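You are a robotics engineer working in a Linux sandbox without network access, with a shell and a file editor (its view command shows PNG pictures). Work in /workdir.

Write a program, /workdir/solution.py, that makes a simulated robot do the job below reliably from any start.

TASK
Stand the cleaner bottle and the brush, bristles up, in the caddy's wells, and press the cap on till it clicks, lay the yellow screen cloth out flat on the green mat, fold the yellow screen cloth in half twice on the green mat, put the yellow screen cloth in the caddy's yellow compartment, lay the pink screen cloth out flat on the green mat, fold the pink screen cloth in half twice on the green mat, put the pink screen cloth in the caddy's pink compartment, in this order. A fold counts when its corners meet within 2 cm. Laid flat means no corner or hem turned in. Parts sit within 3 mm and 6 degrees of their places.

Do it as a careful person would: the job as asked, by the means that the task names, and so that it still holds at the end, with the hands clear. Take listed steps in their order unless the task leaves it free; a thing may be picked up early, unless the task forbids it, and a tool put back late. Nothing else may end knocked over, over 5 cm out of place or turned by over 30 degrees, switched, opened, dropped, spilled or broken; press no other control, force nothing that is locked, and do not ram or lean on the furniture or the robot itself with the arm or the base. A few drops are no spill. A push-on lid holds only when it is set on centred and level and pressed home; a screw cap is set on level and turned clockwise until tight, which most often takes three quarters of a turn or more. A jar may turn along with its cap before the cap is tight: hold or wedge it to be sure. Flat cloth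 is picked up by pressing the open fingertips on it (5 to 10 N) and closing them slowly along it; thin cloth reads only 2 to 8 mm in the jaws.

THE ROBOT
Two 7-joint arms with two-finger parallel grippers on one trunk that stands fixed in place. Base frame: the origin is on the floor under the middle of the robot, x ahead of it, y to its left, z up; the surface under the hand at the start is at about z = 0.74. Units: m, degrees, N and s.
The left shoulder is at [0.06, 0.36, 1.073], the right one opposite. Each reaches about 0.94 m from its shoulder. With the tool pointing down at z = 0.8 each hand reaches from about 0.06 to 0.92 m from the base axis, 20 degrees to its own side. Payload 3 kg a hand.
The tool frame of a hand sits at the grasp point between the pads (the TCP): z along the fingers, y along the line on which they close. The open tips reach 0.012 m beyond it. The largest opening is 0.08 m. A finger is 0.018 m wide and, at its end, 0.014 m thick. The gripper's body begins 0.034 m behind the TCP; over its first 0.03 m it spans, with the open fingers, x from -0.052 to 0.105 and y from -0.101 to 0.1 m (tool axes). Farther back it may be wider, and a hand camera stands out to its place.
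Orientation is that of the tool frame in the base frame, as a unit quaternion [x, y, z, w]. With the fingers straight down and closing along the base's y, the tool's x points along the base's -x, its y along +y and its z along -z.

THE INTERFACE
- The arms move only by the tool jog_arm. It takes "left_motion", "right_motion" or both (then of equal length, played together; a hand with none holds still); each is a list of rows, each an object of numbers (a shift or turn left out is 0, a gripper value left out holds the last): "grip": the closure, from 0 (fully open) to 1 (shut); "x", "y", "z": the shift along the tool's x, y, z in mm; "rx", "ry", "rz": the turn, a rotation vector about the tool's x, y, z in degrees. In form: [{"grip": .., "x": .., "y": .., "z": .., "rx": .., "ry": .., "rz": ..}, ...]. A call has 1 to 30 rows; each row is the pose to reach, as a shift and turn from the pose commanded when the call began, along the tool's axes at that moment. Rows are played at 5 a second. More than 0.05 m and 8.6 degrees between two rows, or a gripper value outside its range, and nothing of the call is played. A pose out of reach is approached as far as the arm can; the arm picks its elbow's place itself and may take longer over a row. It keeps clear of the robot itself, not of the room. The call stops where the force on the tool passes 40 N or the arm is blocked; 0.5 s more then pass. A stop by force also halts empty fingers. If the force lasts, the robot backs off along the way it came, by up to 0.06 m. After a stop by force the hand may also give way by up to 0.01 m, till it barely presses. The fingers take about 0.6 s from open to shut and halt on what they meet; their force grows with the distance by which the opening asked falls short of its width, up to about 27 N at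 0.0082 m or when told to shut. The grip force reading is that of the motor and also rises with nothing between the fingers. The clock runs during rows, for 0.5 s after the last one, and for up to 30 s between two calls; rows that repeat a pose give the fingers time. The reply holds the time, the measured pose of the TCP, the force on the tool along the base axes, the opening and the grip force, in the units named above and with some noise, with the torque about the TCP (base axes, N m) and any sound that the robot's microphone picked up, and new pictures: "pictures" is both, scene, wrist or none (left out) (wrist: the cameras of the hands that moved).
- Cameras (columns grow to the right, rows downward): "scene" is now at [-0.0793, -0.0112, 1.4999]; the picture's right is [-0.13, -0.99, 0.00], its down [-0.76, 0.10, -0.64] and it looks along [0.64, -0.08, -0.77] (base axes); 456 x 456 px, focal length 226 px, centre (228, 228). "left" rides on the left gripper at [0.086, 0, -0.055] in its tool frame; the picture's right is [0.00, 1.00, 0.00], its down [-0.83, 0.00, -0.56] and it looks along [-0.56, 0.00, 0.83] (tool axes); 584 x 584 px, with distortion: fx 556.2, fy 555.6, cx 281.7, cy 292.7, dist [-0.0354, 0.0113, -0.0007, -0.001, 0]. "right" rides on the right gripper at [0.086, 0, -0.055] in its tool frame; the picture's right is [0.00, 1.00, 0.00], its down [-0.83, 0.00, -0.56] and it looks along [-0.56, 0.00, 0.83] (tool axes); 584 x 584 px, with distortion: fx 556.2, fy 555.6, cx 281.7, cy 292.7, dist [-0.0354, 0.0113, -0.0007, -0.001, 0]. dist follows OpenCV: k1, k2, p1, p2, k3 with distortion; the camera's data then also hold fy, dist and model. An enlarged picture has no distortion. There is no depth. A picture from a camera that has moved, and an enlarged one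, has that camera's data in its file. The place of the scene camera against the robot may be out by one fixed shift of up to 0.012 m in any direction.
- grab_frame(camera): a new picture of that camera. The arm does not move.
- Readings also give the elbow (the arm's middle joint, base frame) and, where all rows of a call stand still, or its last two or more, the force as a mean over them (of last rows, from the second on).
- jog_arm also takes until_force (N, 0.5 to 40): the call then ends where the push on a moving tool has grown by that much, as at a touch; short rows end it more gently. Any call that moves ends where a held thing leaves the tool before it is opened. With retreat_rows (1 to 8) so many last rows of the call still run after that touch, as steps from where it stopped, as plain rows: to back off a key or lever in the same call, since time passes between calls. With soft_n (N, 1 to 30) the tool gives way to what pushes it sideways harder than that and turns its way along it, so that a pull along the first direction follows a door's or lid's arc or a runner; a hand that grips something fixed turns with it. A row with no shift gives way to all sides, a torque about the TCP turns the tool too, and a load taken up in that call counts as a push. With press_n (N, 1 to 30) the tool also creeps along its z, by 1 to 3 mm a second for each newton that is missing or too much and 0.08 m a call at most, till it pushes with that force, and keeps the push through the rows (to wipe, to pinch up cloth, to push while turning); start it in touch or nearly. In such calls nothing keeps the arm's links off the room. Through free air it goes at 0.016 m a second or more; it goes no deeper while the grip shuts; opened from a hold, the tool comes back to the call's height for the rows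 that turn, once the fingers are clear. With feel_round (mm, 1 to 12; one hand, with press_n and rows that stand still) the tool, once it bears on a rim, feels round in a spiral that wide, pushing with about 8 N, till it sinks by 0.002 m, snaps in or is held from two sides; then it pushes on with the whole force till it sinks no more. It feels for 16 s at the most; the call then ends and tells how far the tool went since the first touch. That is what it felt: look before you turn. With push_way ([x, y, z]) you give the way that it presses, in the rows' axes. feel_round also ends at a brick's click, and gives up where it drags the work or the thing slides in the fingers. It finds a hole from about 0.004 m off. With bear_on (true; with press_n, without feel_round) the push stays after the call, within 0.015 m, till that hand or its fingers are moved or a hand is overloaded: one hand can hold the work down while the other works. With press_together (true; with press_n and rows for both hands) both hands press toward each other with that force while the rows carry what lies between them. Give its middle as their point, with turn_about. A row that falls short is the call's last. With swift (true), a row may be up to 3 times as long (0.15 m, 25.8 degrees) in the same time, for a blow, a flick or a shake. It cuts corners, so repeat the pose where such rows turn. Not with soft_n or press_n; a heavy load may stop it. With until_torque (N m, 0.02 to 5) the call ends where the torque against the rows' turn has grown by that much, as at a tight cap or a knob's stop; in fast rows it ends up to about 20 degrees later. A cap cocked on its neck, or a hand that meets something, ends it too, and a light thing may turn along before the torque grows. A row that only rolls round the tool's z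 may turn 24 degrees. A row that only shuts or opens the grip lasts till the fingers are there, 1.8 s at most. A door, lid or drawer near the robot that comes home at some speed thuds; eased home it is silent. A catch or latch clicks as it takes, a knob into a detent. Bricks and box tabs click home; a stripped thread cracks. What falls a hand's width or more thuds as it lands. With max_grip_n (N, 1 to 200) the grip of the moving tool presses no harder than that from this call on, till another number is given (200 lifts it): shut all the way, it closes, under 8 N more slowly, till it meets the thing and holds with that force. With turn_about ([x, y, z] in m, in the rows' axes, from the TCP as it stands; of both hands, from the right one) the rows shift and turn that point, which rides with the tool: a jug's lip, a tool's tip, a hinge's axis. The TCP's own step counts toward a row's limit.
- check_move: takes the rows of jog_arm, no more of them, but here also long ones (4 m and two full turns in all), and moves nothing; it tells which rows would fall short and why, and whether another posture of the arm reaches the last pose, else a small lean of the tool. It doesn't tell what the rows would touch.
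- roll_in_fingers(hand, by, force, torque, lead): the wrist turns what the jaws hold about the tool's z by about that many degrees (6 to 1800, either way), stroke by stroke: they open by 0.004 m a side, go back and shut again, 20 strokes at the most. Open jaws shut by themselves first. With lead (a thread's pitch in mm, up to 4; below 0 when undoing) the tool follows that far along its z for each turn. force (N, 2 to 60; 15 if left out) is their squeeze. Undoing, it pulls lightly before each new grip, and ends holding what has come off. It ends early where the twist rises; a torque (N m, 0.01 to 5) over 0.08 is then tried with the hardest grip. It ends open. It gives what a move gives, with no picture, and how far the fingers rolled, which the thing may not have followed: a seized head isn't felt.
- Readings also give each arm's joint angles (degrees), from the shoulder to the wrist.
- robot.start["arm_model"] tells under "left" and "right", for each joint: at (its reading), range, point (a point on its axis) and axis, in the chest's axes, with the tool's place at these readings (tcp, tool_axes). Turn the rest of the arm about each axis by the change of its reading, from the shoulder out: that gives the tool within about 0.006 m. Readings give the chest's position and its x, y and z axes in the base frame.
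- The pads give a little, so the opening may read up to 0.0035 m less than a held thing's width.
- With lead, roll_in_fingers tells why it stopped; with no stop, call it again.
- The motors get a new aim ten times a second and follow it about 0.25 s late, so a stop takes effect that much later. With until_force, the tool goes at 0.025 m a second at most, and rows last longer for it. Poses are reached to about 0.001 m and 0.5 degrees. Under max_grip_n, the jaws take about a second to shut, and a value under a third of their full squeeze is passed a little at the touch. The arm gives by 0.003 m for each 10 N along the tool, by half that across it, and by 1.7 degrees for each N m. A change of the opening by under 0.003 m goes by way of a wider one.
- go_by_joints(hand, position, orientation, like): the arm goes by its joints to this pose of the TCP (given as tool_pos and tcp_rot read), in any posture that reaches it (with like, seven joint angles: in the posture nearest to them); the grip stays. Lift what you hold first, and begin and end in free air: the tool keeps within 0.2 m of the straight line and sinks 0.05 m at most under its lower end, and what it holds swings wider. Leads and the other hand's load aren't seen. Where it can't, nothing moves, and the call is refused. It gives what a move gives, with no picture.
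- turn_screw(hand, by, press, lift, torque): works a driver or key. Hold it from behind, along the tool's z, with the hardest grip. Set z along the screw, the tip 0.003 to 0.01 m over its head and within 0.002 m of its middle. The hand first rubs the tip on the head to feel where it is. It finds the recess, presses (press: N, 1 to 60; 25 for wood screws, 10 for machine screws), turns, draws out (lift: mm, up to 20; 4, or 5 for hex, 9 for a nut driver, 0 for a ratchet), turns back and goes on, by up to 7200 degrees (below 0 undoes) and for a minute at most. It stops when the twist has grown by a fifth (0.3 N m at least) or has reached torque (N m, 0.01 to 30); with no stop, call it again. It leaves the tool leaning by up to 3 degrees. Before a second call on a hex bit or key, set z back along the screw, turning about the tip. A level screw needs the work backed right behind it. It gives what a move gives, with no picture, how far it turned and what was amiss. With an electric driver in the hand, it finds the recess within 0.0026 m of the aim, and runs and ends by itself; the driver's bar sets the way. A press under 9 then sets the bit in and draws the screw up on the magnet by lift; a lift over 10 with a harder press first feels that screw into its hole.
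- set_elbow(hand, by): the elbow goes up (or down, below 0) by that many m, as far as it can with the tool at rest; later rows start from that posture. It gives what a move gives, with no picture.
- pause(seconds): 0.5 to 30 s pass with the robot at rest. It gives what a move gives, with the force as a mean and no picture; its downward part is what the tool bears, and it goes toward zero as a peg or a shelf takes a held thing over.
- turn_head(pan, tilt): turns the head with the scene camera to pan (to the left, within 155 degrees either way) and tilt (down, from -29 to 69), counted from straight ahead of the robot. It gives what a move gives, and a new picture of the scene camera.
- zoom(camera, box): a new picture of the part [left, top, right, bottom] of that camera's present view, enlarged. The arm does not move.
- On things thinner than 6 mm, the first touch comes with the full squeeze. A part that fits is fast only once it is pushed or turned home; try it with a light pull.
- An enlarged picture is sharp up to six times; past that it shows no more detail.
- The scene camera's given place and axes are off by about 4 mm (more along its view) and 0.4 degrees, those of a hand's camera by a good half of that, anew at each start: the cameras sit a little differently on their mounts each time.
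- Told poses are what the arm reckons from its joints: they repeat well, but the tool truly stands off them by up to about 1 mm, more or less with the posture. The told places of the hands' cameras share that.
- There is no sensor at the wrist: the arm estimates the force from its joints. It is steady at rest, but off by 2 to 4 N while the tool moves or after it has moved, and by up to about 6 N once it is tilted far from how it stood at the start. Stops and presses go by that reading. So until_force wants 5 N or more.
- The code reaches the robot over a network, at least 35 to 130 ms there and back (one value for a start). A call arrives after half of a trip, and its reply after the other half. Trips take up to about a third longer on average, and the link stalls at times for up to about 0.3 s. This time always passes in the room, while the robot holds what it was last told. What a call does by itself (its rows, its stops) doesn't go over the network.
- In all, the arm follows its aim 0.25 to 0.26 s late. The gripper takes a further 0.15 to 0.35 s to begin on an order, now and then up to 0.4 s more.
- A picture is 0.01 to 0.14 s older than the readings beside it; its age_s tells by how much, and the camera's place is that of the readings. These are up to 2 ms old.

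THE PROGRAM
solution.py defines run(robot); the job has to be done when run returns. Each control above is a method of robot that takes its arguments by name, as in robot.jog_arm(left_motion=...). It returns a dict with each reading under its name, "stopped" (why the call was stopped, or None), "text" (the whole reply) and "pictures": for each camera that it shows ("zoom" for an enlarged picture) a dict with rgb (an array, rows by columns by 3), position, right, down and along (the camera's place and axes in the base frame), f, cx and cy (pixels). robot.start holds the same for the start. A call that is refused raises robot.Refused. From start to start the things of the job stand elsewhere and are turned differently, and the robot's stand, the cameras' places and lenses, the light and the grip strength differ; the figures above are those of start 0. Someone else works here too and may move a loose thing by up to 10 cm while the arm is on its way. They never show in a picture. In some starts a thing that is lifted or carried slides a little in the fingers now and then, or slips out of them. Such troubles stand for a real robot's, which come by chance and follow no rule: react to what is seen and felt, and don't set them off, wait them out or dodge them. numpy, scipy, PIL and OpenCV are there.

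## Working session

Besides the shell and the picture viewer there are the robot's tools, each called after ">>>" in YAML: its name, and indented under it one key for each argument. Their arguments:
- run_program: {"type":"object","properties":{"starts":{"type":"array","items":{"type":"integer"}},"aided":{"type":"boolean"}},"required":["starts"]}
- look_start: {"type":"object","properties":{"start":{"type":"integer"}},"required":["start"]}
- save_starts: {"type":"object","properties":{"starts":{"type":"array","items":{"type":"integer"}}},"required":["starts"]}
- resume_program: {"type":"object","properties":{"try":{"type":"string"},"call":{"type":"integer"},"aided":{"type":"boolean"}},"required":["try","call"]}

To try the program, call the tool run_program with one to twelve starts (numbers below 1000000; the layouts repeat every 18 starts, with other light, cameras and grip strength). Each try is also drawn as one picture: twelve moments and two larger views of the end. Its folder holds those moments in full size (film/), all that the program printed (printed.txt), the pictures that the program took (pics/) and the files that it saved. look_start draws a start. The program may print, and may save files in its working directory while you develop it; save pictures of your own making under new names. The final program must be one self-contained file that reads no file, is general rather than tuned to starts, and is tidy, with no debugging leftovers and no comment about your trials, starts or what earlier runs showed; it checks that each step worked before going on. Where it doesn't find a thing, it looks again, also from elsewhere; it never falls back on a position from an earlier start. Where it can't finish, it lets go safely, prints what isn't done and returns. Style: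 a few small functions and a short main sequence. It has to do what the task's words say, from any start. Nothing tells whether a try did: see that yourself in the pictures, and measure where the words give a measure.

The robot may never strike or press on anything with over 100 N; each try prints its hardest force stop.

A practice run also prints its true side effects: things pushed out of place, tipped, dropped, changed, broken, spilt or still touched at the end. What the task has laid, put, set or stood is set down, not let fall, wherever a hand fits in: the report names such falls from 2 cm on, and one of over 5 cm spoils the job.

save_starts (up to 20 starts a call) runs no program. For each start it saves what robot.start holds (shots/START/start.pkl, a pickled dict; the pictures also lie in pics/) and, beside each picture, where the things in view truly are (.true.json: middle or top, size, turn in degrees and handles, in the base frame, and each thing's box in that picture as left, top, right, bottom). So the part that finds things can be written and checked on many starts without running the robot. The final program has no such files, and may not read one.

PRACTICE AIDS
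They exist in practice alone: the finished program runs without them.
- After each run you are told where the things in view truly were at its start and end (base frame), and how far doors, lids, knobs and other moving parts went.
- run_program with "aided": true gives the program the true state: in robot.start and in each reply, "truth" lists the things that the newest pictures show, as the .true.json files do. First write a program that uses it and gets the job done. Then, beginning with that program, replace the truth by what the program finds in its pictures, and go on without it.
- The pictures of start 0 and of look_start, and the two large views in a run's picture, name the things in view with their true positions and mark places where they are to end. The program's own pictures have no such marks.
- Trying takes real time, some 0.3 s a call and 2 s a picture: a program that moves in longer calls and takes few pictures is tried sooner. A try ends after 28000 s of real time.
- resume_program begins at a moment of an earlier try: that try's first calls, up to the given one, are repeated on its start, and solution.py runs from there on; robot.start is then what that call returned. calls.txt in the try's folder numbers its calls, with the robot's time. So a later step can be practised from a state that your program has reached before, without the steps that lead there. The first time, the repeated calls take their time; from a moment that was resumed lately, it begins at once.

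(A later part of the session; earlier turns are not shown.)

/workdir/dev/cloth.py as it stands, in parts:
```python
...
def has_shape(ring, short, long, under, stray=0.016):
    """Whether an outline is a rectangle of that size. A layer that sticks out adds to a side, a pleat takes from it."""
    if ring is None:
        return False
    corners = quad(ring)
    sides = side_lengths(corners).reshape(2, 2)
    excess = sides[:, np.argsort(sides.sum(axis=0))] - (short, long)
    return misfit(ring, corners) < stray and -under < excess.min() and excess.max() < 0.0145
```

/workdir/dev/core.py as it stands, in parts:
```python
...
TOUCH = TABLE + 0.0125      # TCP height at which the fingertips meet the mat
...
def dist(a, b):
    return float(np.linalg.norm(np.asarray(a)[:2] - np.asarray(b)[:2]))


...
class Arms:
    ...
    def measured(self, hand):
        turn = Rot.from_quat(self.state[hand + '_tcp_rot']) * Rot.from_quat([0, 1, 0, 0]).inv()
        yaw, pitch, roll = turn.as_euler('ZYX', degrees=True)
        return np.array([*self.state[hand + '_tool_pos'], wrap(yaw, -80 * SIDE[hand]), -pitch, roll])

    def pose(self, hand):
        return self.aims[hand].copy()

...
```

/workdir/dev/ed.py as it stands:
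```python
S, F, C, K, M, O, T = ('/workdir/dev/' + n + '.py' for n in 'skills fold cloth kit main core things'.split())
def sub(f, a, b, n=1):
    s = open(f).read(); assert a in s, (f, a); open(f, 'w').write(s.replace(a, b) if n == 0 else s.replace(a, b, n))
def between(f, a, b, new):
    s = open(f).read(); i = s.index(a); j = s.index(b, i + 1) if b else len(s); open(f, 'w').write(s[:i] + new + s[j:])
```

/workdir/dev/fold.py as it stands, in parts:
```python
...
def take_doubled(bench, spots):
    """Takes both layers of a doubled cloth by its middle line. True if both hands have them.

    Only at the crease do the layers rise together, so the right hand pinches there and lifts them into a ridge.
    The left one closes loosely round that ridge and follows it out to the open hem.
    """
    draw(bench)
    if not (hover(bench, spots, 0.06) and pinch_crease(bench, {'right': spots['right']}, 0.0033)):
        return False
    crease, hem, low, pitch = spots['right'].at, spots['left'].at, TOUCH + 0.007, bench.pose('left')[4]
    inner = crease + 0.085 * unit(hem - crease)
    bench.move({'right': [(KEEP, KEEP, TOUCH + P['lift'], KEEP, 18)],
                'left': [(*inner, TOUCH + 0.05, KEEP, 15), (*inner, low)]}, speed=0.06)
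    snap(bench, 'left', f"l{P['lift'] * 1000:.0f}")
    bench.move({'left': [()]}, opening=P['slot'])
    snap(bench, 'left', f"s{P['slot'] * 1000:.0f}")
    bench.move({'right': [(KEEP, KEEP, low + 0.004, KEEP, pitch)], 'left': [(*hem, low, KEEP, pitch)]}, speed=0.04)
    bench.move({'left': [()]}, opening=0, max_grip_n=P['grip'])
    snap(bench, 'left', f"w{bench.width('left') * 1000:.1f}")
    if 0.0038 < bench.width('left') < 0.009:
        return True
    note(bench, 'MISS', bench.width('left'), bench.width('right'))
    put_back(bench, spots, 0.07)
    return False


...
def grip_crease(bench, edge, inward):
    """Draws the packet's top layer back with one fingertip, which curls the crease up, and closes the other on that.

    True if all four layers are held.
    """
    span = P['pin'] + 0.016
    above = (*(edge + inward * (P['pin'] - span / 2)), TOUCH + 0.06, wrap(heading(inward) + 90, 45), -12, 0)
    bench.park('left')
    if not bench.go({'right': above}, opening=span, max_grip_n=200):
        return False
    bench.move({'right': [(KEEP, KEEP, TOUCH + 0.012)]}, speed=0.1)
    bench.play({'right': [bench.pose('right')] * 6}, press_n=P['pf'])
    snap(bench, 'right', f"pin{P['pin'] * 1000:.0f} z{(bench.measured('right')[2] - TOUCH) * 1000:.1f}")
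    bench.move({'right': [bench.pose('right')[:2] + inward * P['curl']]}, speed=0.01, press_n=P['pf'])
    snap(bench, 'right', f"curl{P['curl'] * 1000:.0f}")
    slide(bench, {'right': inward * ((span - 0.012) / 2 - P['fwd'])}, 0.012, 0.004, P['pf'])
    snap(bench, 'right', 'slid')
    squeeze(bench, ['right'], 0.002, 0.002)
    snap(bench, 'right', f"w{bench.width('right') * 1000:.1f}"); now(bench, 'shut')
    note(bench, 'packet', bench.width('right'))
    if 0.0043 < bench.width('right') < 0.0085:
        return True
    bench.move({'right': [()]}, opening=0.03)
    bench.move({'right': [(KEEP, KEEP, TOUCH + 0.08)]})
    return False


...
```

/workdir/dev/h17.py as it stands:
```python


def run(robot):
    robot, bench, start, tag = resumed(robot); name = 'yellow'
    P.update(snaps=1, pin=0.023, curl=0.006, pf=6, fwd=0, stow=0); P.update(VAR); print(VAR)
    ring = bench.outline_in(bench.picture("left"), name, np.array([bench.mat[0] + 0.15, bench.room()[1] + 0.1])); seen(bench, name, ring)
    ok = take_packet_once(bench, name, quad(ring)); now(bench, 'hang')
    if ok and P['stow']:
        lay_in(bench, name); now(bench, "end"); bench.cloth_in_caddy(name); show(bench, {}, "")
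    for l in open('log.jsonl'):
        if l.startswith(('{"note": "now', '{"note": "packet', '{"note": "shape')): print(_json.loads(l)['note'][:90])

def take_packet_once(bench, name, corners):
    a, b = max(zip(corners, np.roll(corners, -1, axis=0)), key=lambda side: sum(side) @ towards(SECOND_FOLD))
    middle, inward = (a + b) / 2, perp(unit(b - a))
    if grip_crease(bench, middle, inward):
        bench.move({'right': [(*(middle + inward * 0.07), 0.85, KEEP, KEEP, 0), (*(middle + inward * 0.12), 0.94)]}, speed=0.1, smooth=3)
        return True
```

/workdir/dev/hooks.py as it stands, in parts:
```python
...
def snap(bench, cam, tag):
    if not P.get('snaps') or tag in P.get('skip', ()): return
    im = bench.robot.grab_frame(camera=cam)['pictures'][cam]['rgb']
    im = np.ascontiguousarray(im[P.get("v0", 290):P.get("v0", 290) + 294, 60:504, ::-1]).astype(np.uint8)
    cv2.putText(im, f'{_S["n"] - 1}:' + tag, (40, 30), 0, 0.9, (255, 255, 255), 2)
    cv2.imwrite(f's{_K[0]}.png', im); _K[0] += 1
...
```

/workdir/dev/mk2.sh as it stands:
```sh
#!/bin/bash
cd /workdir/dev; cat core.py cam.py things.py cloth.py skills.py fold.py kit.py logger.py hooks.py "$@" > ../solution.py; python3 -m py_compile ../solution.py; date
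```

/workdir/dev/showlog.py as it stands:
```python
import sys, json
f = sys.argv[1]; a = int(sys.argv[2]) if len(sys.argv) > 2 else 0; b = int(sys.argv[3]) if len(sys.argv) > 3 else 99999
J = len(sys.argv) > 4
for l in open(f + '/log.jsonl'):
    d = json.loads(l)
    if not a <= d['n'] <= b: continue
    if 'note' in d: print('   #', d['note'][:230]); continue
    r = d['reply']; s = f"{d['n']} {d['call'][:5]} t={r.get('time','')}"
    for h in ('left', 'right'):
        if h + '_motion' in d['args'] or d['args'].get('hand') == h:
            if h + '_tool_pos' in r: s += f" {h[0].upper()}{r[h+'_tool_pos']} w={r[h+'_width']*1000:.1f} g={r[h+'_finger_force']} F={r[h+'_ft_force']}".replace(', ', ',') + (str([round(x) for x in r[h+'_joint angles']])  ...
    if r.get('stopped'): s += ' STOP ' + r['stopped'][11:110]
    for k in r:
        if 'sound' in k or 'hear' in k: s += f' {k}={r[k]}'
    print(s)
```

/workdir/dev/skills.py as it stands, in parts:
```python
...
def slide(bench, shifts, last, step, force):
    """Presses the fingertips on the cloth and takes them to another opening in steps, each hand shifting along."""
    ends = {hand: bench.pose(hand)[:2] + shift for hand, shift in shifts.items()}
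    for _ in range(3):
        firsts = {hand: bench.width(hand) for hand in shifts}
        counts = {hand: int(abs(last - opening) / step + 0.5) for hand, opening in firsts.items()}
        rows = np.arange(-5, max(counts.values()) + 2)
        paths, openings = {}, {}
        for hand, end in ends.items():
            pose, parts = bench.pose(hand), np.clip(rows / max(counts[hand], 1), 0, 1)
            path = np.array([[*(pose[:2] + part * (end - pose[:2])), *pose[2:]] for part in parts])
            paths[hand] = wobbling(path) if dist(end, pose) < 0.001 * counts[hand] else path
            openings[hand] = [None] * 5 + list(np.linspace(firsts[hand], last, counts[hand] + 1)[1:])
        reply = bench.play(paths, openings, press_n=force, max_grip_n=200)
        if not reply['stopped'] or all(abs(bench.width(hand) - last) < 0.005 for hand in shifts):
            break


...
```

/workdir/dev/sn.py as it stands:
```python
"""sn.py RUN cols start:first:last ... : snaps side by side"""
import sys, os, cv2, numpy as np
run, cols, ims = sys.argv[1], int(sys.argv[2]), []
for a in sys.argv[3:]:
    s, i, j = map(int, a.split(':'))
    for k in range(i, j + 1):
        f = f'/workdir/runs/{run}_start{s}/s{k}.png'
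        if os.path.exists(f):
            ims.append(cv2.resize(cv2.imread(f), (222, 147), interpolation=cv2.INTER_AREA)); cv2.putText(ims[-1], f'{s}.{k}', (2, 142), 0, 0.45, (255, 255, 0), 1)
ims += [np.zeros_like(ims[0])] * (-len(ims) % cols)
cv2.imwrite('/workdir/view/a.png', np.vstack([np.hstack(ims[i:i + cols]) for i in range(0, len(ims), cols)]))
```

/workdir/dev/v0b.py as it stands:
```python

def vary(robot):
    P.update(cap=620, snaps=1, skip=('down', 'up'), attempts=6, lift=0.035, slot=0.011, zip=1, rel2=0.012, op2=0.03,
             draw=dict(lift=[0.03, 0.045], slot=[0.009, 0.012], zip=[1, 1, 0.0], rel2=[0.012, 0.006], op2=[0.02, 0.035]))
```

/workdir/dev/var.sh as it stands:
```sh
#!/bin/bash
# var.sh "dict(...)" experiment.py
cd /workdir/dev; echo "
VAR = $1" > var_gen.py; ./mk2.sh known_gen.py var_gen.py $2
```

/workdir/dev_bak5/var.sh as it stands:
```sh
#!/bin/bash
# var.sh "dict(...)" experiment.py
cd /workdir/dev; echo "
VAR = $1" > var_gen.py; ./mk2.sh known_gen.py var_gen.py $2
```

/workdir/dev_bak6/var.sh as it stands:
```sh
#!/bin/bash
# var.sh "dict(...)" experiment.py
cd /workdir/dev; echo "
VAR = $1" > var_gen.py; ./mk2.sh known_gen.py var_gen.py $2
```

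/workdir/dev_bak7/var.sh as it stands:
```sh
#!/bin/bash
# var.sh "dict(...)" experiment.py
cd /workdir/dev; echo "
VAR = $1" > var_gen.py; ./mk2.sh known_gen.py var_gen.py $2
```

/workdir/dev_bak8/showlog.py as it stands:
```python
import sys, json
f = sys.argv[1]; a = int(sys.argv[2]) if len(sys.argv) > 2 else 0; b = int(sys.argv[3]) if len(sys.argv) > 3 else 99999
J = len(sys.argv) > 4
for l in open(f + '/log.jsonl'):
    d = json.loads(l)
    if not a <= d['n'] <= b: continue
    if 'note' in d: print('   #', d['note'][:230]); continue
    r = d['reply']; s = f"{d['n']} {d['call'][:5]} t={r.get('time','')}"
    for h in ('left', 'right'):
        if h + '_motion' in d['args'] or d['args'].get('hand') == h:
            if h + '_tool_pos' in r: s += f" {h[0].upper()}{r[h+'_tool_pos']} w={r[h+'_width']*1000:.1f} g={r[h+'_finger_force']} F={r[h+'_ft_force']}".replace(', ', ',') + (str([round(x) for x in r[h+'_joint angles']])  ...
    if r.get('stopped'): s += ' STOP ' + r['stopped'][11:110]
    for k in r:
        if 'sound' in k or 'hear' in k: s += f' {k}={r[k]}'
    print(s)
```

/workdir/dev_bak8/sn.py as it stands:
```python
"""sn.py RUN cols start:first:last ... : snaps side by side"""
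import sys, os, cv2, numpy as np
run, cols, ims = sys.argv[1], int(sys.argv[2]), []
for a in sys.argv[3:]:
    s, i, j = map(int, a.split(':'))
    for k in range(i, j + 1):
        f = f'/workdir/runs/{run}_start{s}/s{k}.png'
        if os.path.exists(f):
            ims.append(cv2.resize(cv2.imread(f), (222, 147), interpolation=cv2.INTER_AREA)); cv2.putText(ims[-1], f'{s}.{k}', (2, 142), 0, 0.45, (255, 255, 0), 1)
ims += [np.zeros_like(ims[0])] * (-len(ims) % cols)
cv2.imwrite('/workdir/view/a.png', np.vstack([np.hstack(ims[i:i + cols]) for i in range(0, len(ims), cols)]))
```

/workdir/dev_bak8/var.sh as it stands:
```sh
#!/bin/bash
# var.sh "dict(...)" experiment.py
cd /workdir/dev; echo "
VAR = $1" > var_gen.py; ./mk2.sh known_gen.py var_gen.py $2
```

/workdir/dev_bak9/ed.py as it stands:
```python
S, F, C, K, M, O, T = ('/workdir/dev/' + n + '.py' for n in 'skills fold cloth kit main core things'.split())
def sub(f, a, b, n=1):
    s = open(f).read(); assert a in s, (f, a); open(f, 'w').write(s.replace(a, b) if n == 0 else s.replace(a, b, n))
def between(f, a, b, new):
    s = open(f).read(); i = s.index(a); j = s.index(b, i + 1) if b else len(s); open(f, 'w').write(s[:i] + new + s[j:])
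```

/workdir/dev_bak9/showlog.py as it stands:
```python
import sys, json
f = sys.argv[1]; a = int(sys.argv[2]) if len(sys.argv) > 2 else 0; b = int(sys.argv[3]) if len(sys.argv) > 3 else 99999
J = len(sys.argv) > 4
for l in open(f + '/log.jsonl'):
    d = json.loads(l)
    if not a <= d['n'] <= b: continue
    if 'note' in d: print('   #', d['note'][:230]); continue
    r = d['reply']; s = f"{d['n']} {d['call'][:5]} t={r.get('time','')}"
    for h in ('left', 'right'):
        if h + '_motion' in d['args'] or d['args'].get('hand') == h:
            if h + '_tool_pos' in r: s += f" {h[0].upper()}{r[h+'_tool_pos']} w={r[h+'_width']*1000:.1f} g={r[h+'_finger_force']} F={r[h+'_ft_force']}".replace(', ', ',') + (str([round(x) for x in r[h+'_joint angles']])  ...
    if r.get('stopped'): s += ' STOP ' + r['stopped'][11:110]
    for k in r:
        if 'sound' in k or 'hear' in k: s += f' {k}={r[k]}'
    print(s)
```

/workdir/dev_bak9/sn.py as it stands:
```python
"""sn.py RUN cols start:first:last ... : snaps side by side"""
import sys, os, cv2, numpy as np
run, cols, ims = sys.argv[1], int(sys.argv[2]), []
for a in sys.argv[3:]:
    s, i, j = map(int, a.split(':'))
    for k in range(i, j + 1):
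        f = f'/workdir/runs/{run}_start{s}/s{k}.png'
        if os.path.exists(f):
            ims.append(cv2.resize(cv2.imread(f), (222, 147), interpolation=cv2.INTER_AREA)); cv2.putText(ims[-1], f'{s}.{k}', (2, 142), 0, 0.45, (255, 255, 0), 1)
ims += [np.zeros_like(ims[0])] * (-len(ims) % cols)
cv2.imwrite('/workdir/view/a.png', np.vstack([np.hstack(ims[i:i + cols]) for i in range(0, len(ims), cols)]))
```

>>> resume_program:
  try: "runs/071_start95"
  call: 111
  aided: true

```text
start 95: the program ran to its end; ended at 298 s after 23 calls; force stops 0; side effects: none; picture: runs/072_start95/film.png
truly, at the start (base frame, m): cleaning caddy middle [0.726, -0.244, 0.758], turned -95.0 degrees; screen cleaner bottle middle [0.676, -0.24, 0.803], turned -95.0 degrees; dusting brush middle [0.781, -0.188, 0.791], turned -95.0 degrees; bottle cap middle [0.587, -0.167, 0.76], turned 85.0 degrees; yellow screen cloth middle [0.588, 0.358, 0.758], its own corners [[0.528, 0.289, 0.741], [0.577, 0.364, 0.741], [0.634, 0.458, 0.741], [0.671, 0.385, 0.753]], 21% lying open; green mat top [0.707, -0.075, 0.74], turned -90.0 degrees; caddy's yellow compartment top [0.631, -0.209, 0.744], turned -95.0 degrees; pink screen cloth middle [0.825, 0.354, 0.761], its own corners [[0.734, 0.305, 0.741], [0.769, 0.413, 0.742], [0.782, 0.454, 0.769], [0.898, 0.278, 0.767]], 27% lying open; caddy's pink compartment top [0.825, -0.225, 0.744], turned -95.0 degrees
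truly, at the end (base frame, m): cleaning caddy middle [0.726, -0.244, 0.758], turned -95.0 degrees; screen cleaner bottle middle [0.638, -0.334, 0.803], turned -94.0 degrees; dusting brush middle [0.747, -0.343, 0.791], turned -45.0 degrees; bottle cap middle [0.638, -0.334, 0.853], turned 145.0 degrees; yellow screen cloth middle [0.631, -0.206, 0.751], its own corners [[0.701, -0.274, 0.749], [0.694, -0.272, 0.751], [0.691, -0.281, 0.745], [0.697, -0.28, 0.746]], 26% lying open; green mat top [0.707, -0.075, 0.74], turned -90.0 degrees; caddy's yellow compartment top [0.631, -0.209, 0.744], turned -95.0 degrees; pink screen cloth middle [0.812, 0.459, 0.763], its own corners [[0.815, 0.381, 0.754], [0.744, 0.471, 0.741], [0.77, 0.512, 0.742], [0.756, 0.423, 0.774]], 15% lying open; caddy's pink compartment top [0.825, -0.225, 0.744], turned -95.0 degrees; orange t-shirt middle [0.671, -0.546, 0.793], its own corners (two of the hem, then the upper outer ends) [[0.791, -0.526, 0.795], [0.787, -0.591, 0.79], [0.7, -0.617, 0.791], [0.705, -0.475, 0.793]], the middle of its top edge [0.796, -0.547, 0.789], 28% lying open
{'stow': 1}
shape 0 yellow 0.28 [2, 6, 7, 9, 14, 14] [158, 151, 149, 152] 7
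now shut 15 [[-1,-4,2],[1,-5,3],[2,9,-3],[-1,1,-2]] top 0.766 [(2, 278, 79.9), (4, 8, 4.8)
packet 0.0048
now hang 20 [[-4,-6,-3],[-4,-7,6],[6,10,1],[0,2,-3]] top 0.942 [(0, 278, 79.9), (2, 187, 4
now over 33 [[10,-2,-2],[14,5,9],[-17,-1,-2],[-8,-3,-6]] top 0.943 [(3, 278, 79.9), (3, 18
now laid 12 [[5,3,1],[-3,5,3],[-4,-4,-2],[1,-3,-1]] top 0.773 [(2, 278, 79.9), (3, 12, 4.6
now end 13 [[5,3,1],[-2,5,3],[-5,-4,-3],[1,-3,-2]] top 0.766 [(2, 278, 79.9), (0, 147, 20.
shape 1 yellow 0.26 [6, 8, 8, 10, 11, 13] [170, 156, 163, 155] 13
```

```bash
cd /workdir; python3 - <<'EOF'
import cv2, numpy as np
d='runs/072_start95/'
ims=[cv2.imread(d+f's{i}.png') for i in range(5)]+[cv2.resize(cv2.imread(d+'o1.jpg')[93:387,18:462],(444,294))]
cv2.imwrite('view/a.png', np.vstack([np.hstack(ims[:3]),np.hstack(ims[3:])]))
EOF
```

```text
(no output)
```

View /workdir/view/a.png

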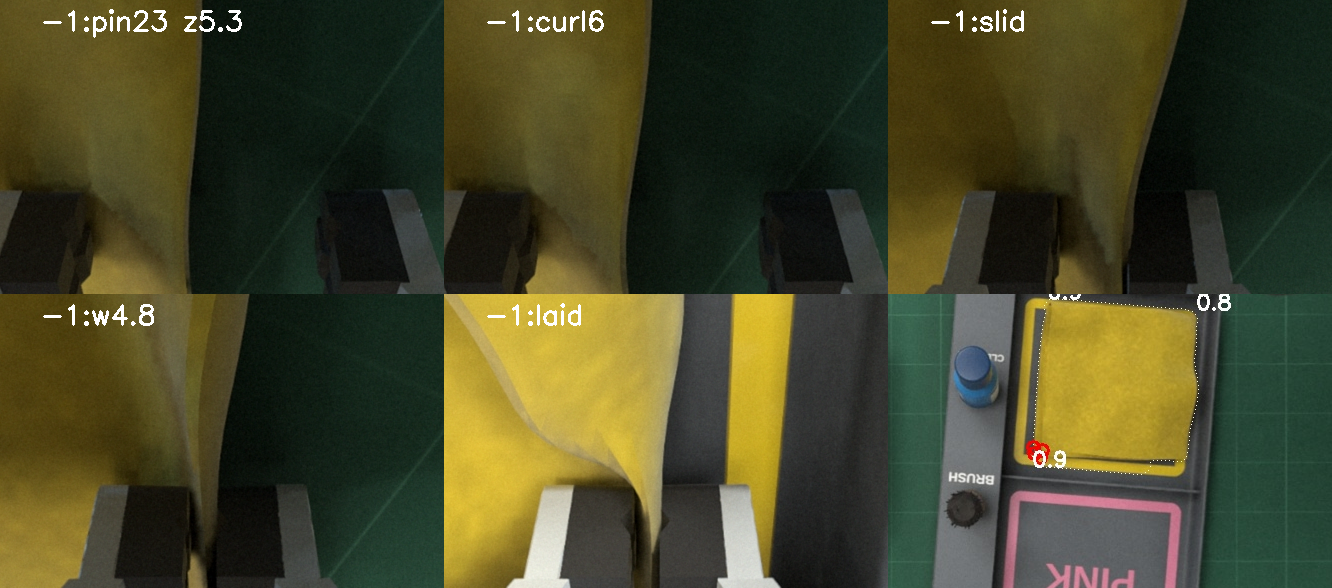

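```bash
cd /workdir; bash dev/var.sh "dict(pin=0.029, curl=0.009, stow=0)" h17.py
```

```text
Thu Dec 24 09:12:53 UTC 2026
```

>>> resume_program:
  try: "runs/071_start95"
  call: 111
  aided: true

```text
start 95: the program ran to its end; ended at 283 s after 14 calls; force stops 0; side effects: kit yellow is still touched; picture: runs/073_start95/film.png
truly, at the start (base frame, m): cleaning caddy middle [0.726, -0.244, 0.758], turned -95.0 degrees; screen cleaner bottle middle [0.676, -0.24, 0.803], turned -95.0 degrees; dusting brush middle [0.781, -0.188, 0.791], turned -95.0 degrees; bottle cap middle [0.587, -0.167, 0.76], turned 85.0 degrees; yellow screen cloth middle [0.588, 0.358, 0.758], its own corners [[0.528, 0.289, 0.741], [0.577, 0.364, 0.741], [0.634, 0.458, 0.741], [0.671, 0.385, 0.753]], 21% lying open; green mat top [0.707, -0.075, 0.74], turned -90.0 degrees; caddy's yellow compartment top [0.631, -0.209, 0.744], turned -95.0 degrees; pink screen cloth middle [0.825, 0.354, 0.761], its own corners [[0.734, 0.305, 0.741], [0.769, 0.413, 0.742], [0.782, 0.454, 0.769], [0.898, 0.278, 0.767]], 27% lying open; caddy's pink compartment top [0.825, -0.225, 0.744], turned -95.0 degrees
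truly, at the end (base frame, m): cleaning caddy middle [0.726, -0.244, 0.758], turned -95.0 degrees; screen cleaner bottle middle [0.638, -0.334, 0.803], turned -94.0 degrees; dusting brush middle [0.747, -0.343, 0.791], turned -45.0 degrees; bottle cap middle [0.638, -0.334, 0.853], turned 145.0 degrees; yellow screen cloth middle [0.586, 0.046, 0.862], its own corners [[0.547, 0.093, 0.788], [0.549, 0.091, 0.797], [0.558, 0.11, 0.792], [0.552, 0.102, 0.788]], 8% lying open; green mat top [0.707, -0.075, 0.74], turned -90.0 degrees; caddy's yellow compartment top [0.631, -0.209, 0.744], turned -95.0 degrees; pink screen cloth middle [0.812, 0.459, 0.763], its own corners [[0.815, 0.381, 0.754], [0.744, 0.471, 0.741], [0.77, 0.512, 0.742], [0.756, 0.423, 0.774]], 15% lying open; caddy's pink compartment top [0.825, -0.225, 0.744], turned -95.0 degrees
{'pin': 0.029, 'curl': 0.009, 'stow': 0}
shape 0 yellow 0.28 [2, 6, 7, 9, 14, 14] [158, 151, 150, 152] 7
now shut 15 [[-1,-5,2],[1,-5,4],[2,9,-3],[-1,1,-2]] top 0.766 [(3, 278, 79.9), (2, 8, 4.8)
packet 0.0048
now hang 22 [[-5,-6,-3],[-3,-8,5],[7,11,1],[0,3,-3]] top 0.941 [(1, 278, 79.9), (3, 186, 4
```

```bash
cd /workdir; bash dev/var.sh "dict(pin=0.019, curl=0.009, stow=0)" h17.py
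```

```text
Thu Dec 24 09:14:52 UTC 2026
```

>>> resume_program:
  try: "runs/071_start95"
  call: 111
  aided: true

```text
start 95: the program ran to its end; ended at 283 s after 14 calls; force stops 0; side effects: kit yellow is still touched; picture: runs/074_start95/film.png
truly, at the start (base frame, m): cleaning caddy middle [0.726, -0.244, 0.758], turned -95.0 degrees; screen cleaner bottle middle [0.676, -0.24, 0.803], turned -95.0 degrees; dusting brush middle [0.781, -0.188, 0.791], turned -95.0 degrees; bottle cap middle [0.587, -0.167, 0.76], turned 85.0 degrees; yellow screen cloth middle [0.588, 0.358, 0.758], its own corners [[0.528, 0.289, 0.741], [0.577, 0.364, 0.741], [0.634, 0.458, 0.741], [0.671, 0.385, 0.753]], 21% lying open; green mat top [0.707, -0.075, 0.74], turned -90.0 degrees; caddy's yellow compartment top [0.631, -0.209, 0.744], turned -95.0 degrees; pink screen cloth middle [0.825, 0.354, 0.761], its own corners [[0.734, 0.305, 0.741], [0.769, 0.413, 0.742], [0.782, 0.454, 0.769], [0.898, 0.278, 0.767]], 27% lying open; caddy's pink compartment top [0.825, -0.225, 0.744], turned -95.0 degrees
truly, at the end (base frame, m): cleaning caddy middle [0.726, -0.244, 0.758], turned -95.0 degrees; screen cleaner bottle middle [0.638, -0.334, 0.803], turned -94.0 degrees; dusting brush middle [0.747, -0.343, 0.791], turned -45.0 degrees; bottle cap middle [0.638, -0.334, 0.853], turned 145.0 degrees; yellow screen cloth middle [0.583, 0.046, 0.861], its own corners [[0.545, 0.096, 0.789], [0.545, 0.095, 0.798], [0.555, 0.112, 0.794], [0.549, 0.104, 0.789]], 8% lying open; green mat top [0.707, -0.075, 0.74], turned -90.0 degrees; caddy's yellow compartment top [0.631, -0.209, 0.744], turned -95.0 degrees; pink screen cloth middle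 [0.812, 0.459, 0.763], its own corners [[0.815, 0.381, 0.754], [0.744, 0.471, 0.741], [0.77, 0.512, 0.742], [0.756, 0.423, 0.774]], 15% lying open; caddy's pink compartment top [0.825, -0.225, 0.744], turned -95.0 degrees
{'pin': 0.019, 'curl': 0.009, 'stow': 0}
shape 0 yellow 0.28 [2, 6, 7, 9, 14, 14] [158, 151, 150, 152] 7
now shut 14 [[-1,-5,2],[0,-5,3],[2,8,-3],[-2,1,-2]] top 0.766 [(2, 278, 79.9), (4, 9, 4.8)
packet 0.0048
now hang 21 [[-4,-6,-4],[-3,-6,5],[7,11,1],[0,3,-4]] top 0.942 [(1, 277, 79.9), (3, 188, 4
```

```bash
cd /workdir; python3 dev/showlog.py runs/071_start89 222 232 | cut -c1-220; python3 dev/sn.py 073 5 95:0:3; cp view/a.png /tmp/a1.png; python3 dev/sn.py 074 5 95:0:3; python3 -c "
import cv2,numpy as np
cv2.imwrite('view/a.png',np.vstack([cv2.imread('/tmp/a1.png'),cv2.imread('view/a.png')]))"
```

```text
222 jog_a t=550.9 L[0.481,0.2883,0.7815] w=8.0 g=6.7 F=[1.2,1.2,-2.3] R[0.5482,0.0337,0.7801] w=3.8 g=4.7 F=[0.9,0.2,-2.1]
223 jog_a t=554.8 L[0.7785,0.1664,1.0995] w=7.6 g=5.6 F=[1.0,1.1,-1.5] R[0.7769,-0.0966,1.0999] w=3.8 g=4.3 F=[1.7,-0.3,1.4]
224 jog_a t=557.0 L[0.7782,0.1961,1.0997] w=7.2 g=5.3 F=[0.5,-1.0,-0.9] R[0.7772,-0.1257,1.0996] w=3.8 g=5.0 F=[2.6,1.6,-0.7] STOP row 8 (left hand): the force on the tool changed by as much as was asked; the commanded p
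   # gap 0.263 0.322 run 0.32 0.0072 0.0038
225 jog_a t=561.2 L[0.4622,0.1997,0.7791] w=7.2 g=5.2 F=[0.9,-3.4,-2.3] R[0.4598,-0.1241,0.7814] w=3.8 g=4.2 F=[1.3,1.7,0.6]
226 jog_a t=562.9 L[0.4598,0.1996,0.7544] w=7.2 g=5.6 F=[0.5,-2.4,3.9] R[0.4564,-0.1245,0.7558] w=3.8 g=5.1 F=[1.7,3.4,-0.1]
   # down [0.457, 0.198] [0.457, -0.123] [-1.0, -0.0]
227 jog_a t=565.0 L[0.4599,0.2011,0.7543] w=21.3 g=0.0 F=[-0.1,-0.2,1.5] R[0.4564,-0.1256,0.7523] w=18.6 g=0.1 F=[1.9,-0.9,-0.8] STOP row 6 (right hand): the force on the tool passed its limit at 40 N (the readings are f
228 jog_a t=567.5 L[0.4576,0.2004,0.7544] w=65.7 g=0.1 F=[-0.9,1.2,-0.7] R[0.4542,-0.1249,0.7522] w=48.6 g=0.1 F=[0.4,-1.2,1.4] STOP row 8 (right hand): the force on the tool passed its limit at 40 N (the readings are fr
229 jog_a t=570.0 L[0.457,0.2005,0.9995] w=79.8 g=0.0 F=[-0.7,1.8,-2.4] R[0.4555,-0.1247,1.0005] w=79.4 g=0.1 F=[1.8,0.1,-0.2]
```

View /workdir/view/a.png

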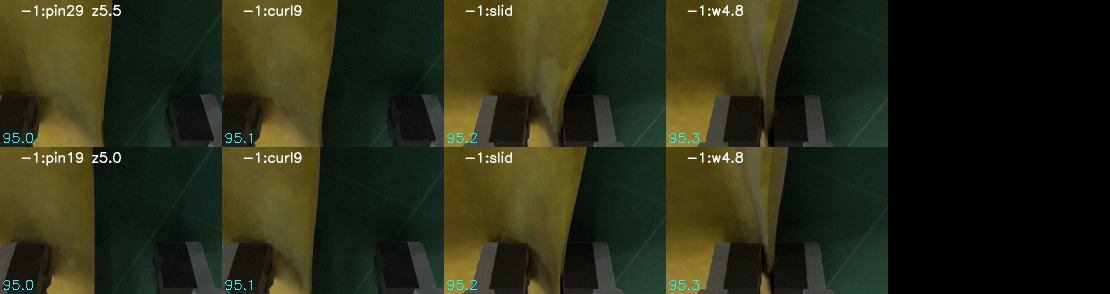

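```bash
cd /workdir; cat > /tmp/e.py <<'EOF'
exec(open('/workdir/dev/ed.py').read())
sub(S, "counts = {hand: int(abs(last - opening) / step + 0.5) for hand, opening in firsts.items()}",
 "counts = {hand: int(max(abs(last - firsts[hand]) / step, dist(end, bench.pose(hand)) / 0.02) + 0.5) for hand, end in ends.items()}")
sub(C, "excess.max() < 0.0145", "excess.max() < 0.013")
sub(F, " - P['fwd'])}, 0.012", ")}, 0.012")
sub(F, "inward * ((span - 0.012) / 2)", "inward * (span - 0.012) / 2")
sub(F, "    snap(bench, 'right', 'slid')\n", "")
sub(F, '''    snap(bench, 'right', f"pin{P['pin'] * 1000:.0f} z{(bench.measured('right')[2] - TOUCH) * 1000:.1f}")\n''', "")
sub(F, '''    snap(bench, 'left', f"s{P['slot'] * 1000:.0f}")\n''', "")
open('/workdir/dev/v0b.py', 'w').write('''
def vary(robot):
    P.update(cap=760, snaps=1, skip=('down', 'up', 'over', 'laid'), attempts=6, lift=0.035, slot=0.01, rel2=0.012, op2=0.03, pin=0.023, curl=0.008, pf=6,
             draw=dict(lift=[0.03, 0.04], rel2=[0.012, 0.006]))
''')
EOF
python3 /tmp/e.py; bash dev/mk2.sh main.py v0b.py; python3 dev/mock.py 1 | cut -c1-200; python3 - <<'EOF'
import json, glob, numpy as np
for f in sorted(glob.glob('/workdir/runs/0[4-7]*_start*/log.jsonl')):
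    P={}
    for l in open(f):
        if '"truth"' in l:
            d=json.loads(l)
            for t in d['reply'].get('truth',[]):
                if t['name'] in('cleaning caddy','green mat'):
                    c=np.array((t.get('centre') or t.get('top'))[:2]); c0=P.setdefault(t['name'],c)
                    if np.linalg.norm(c-c0)>0.01: print(f[14:-10],d['n'],t['name'],(c-c0).round(3)); P[t['name']]=c
EOF
```

```text
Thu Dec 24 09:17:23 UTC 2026
1 calls 236 time 521 {}
```

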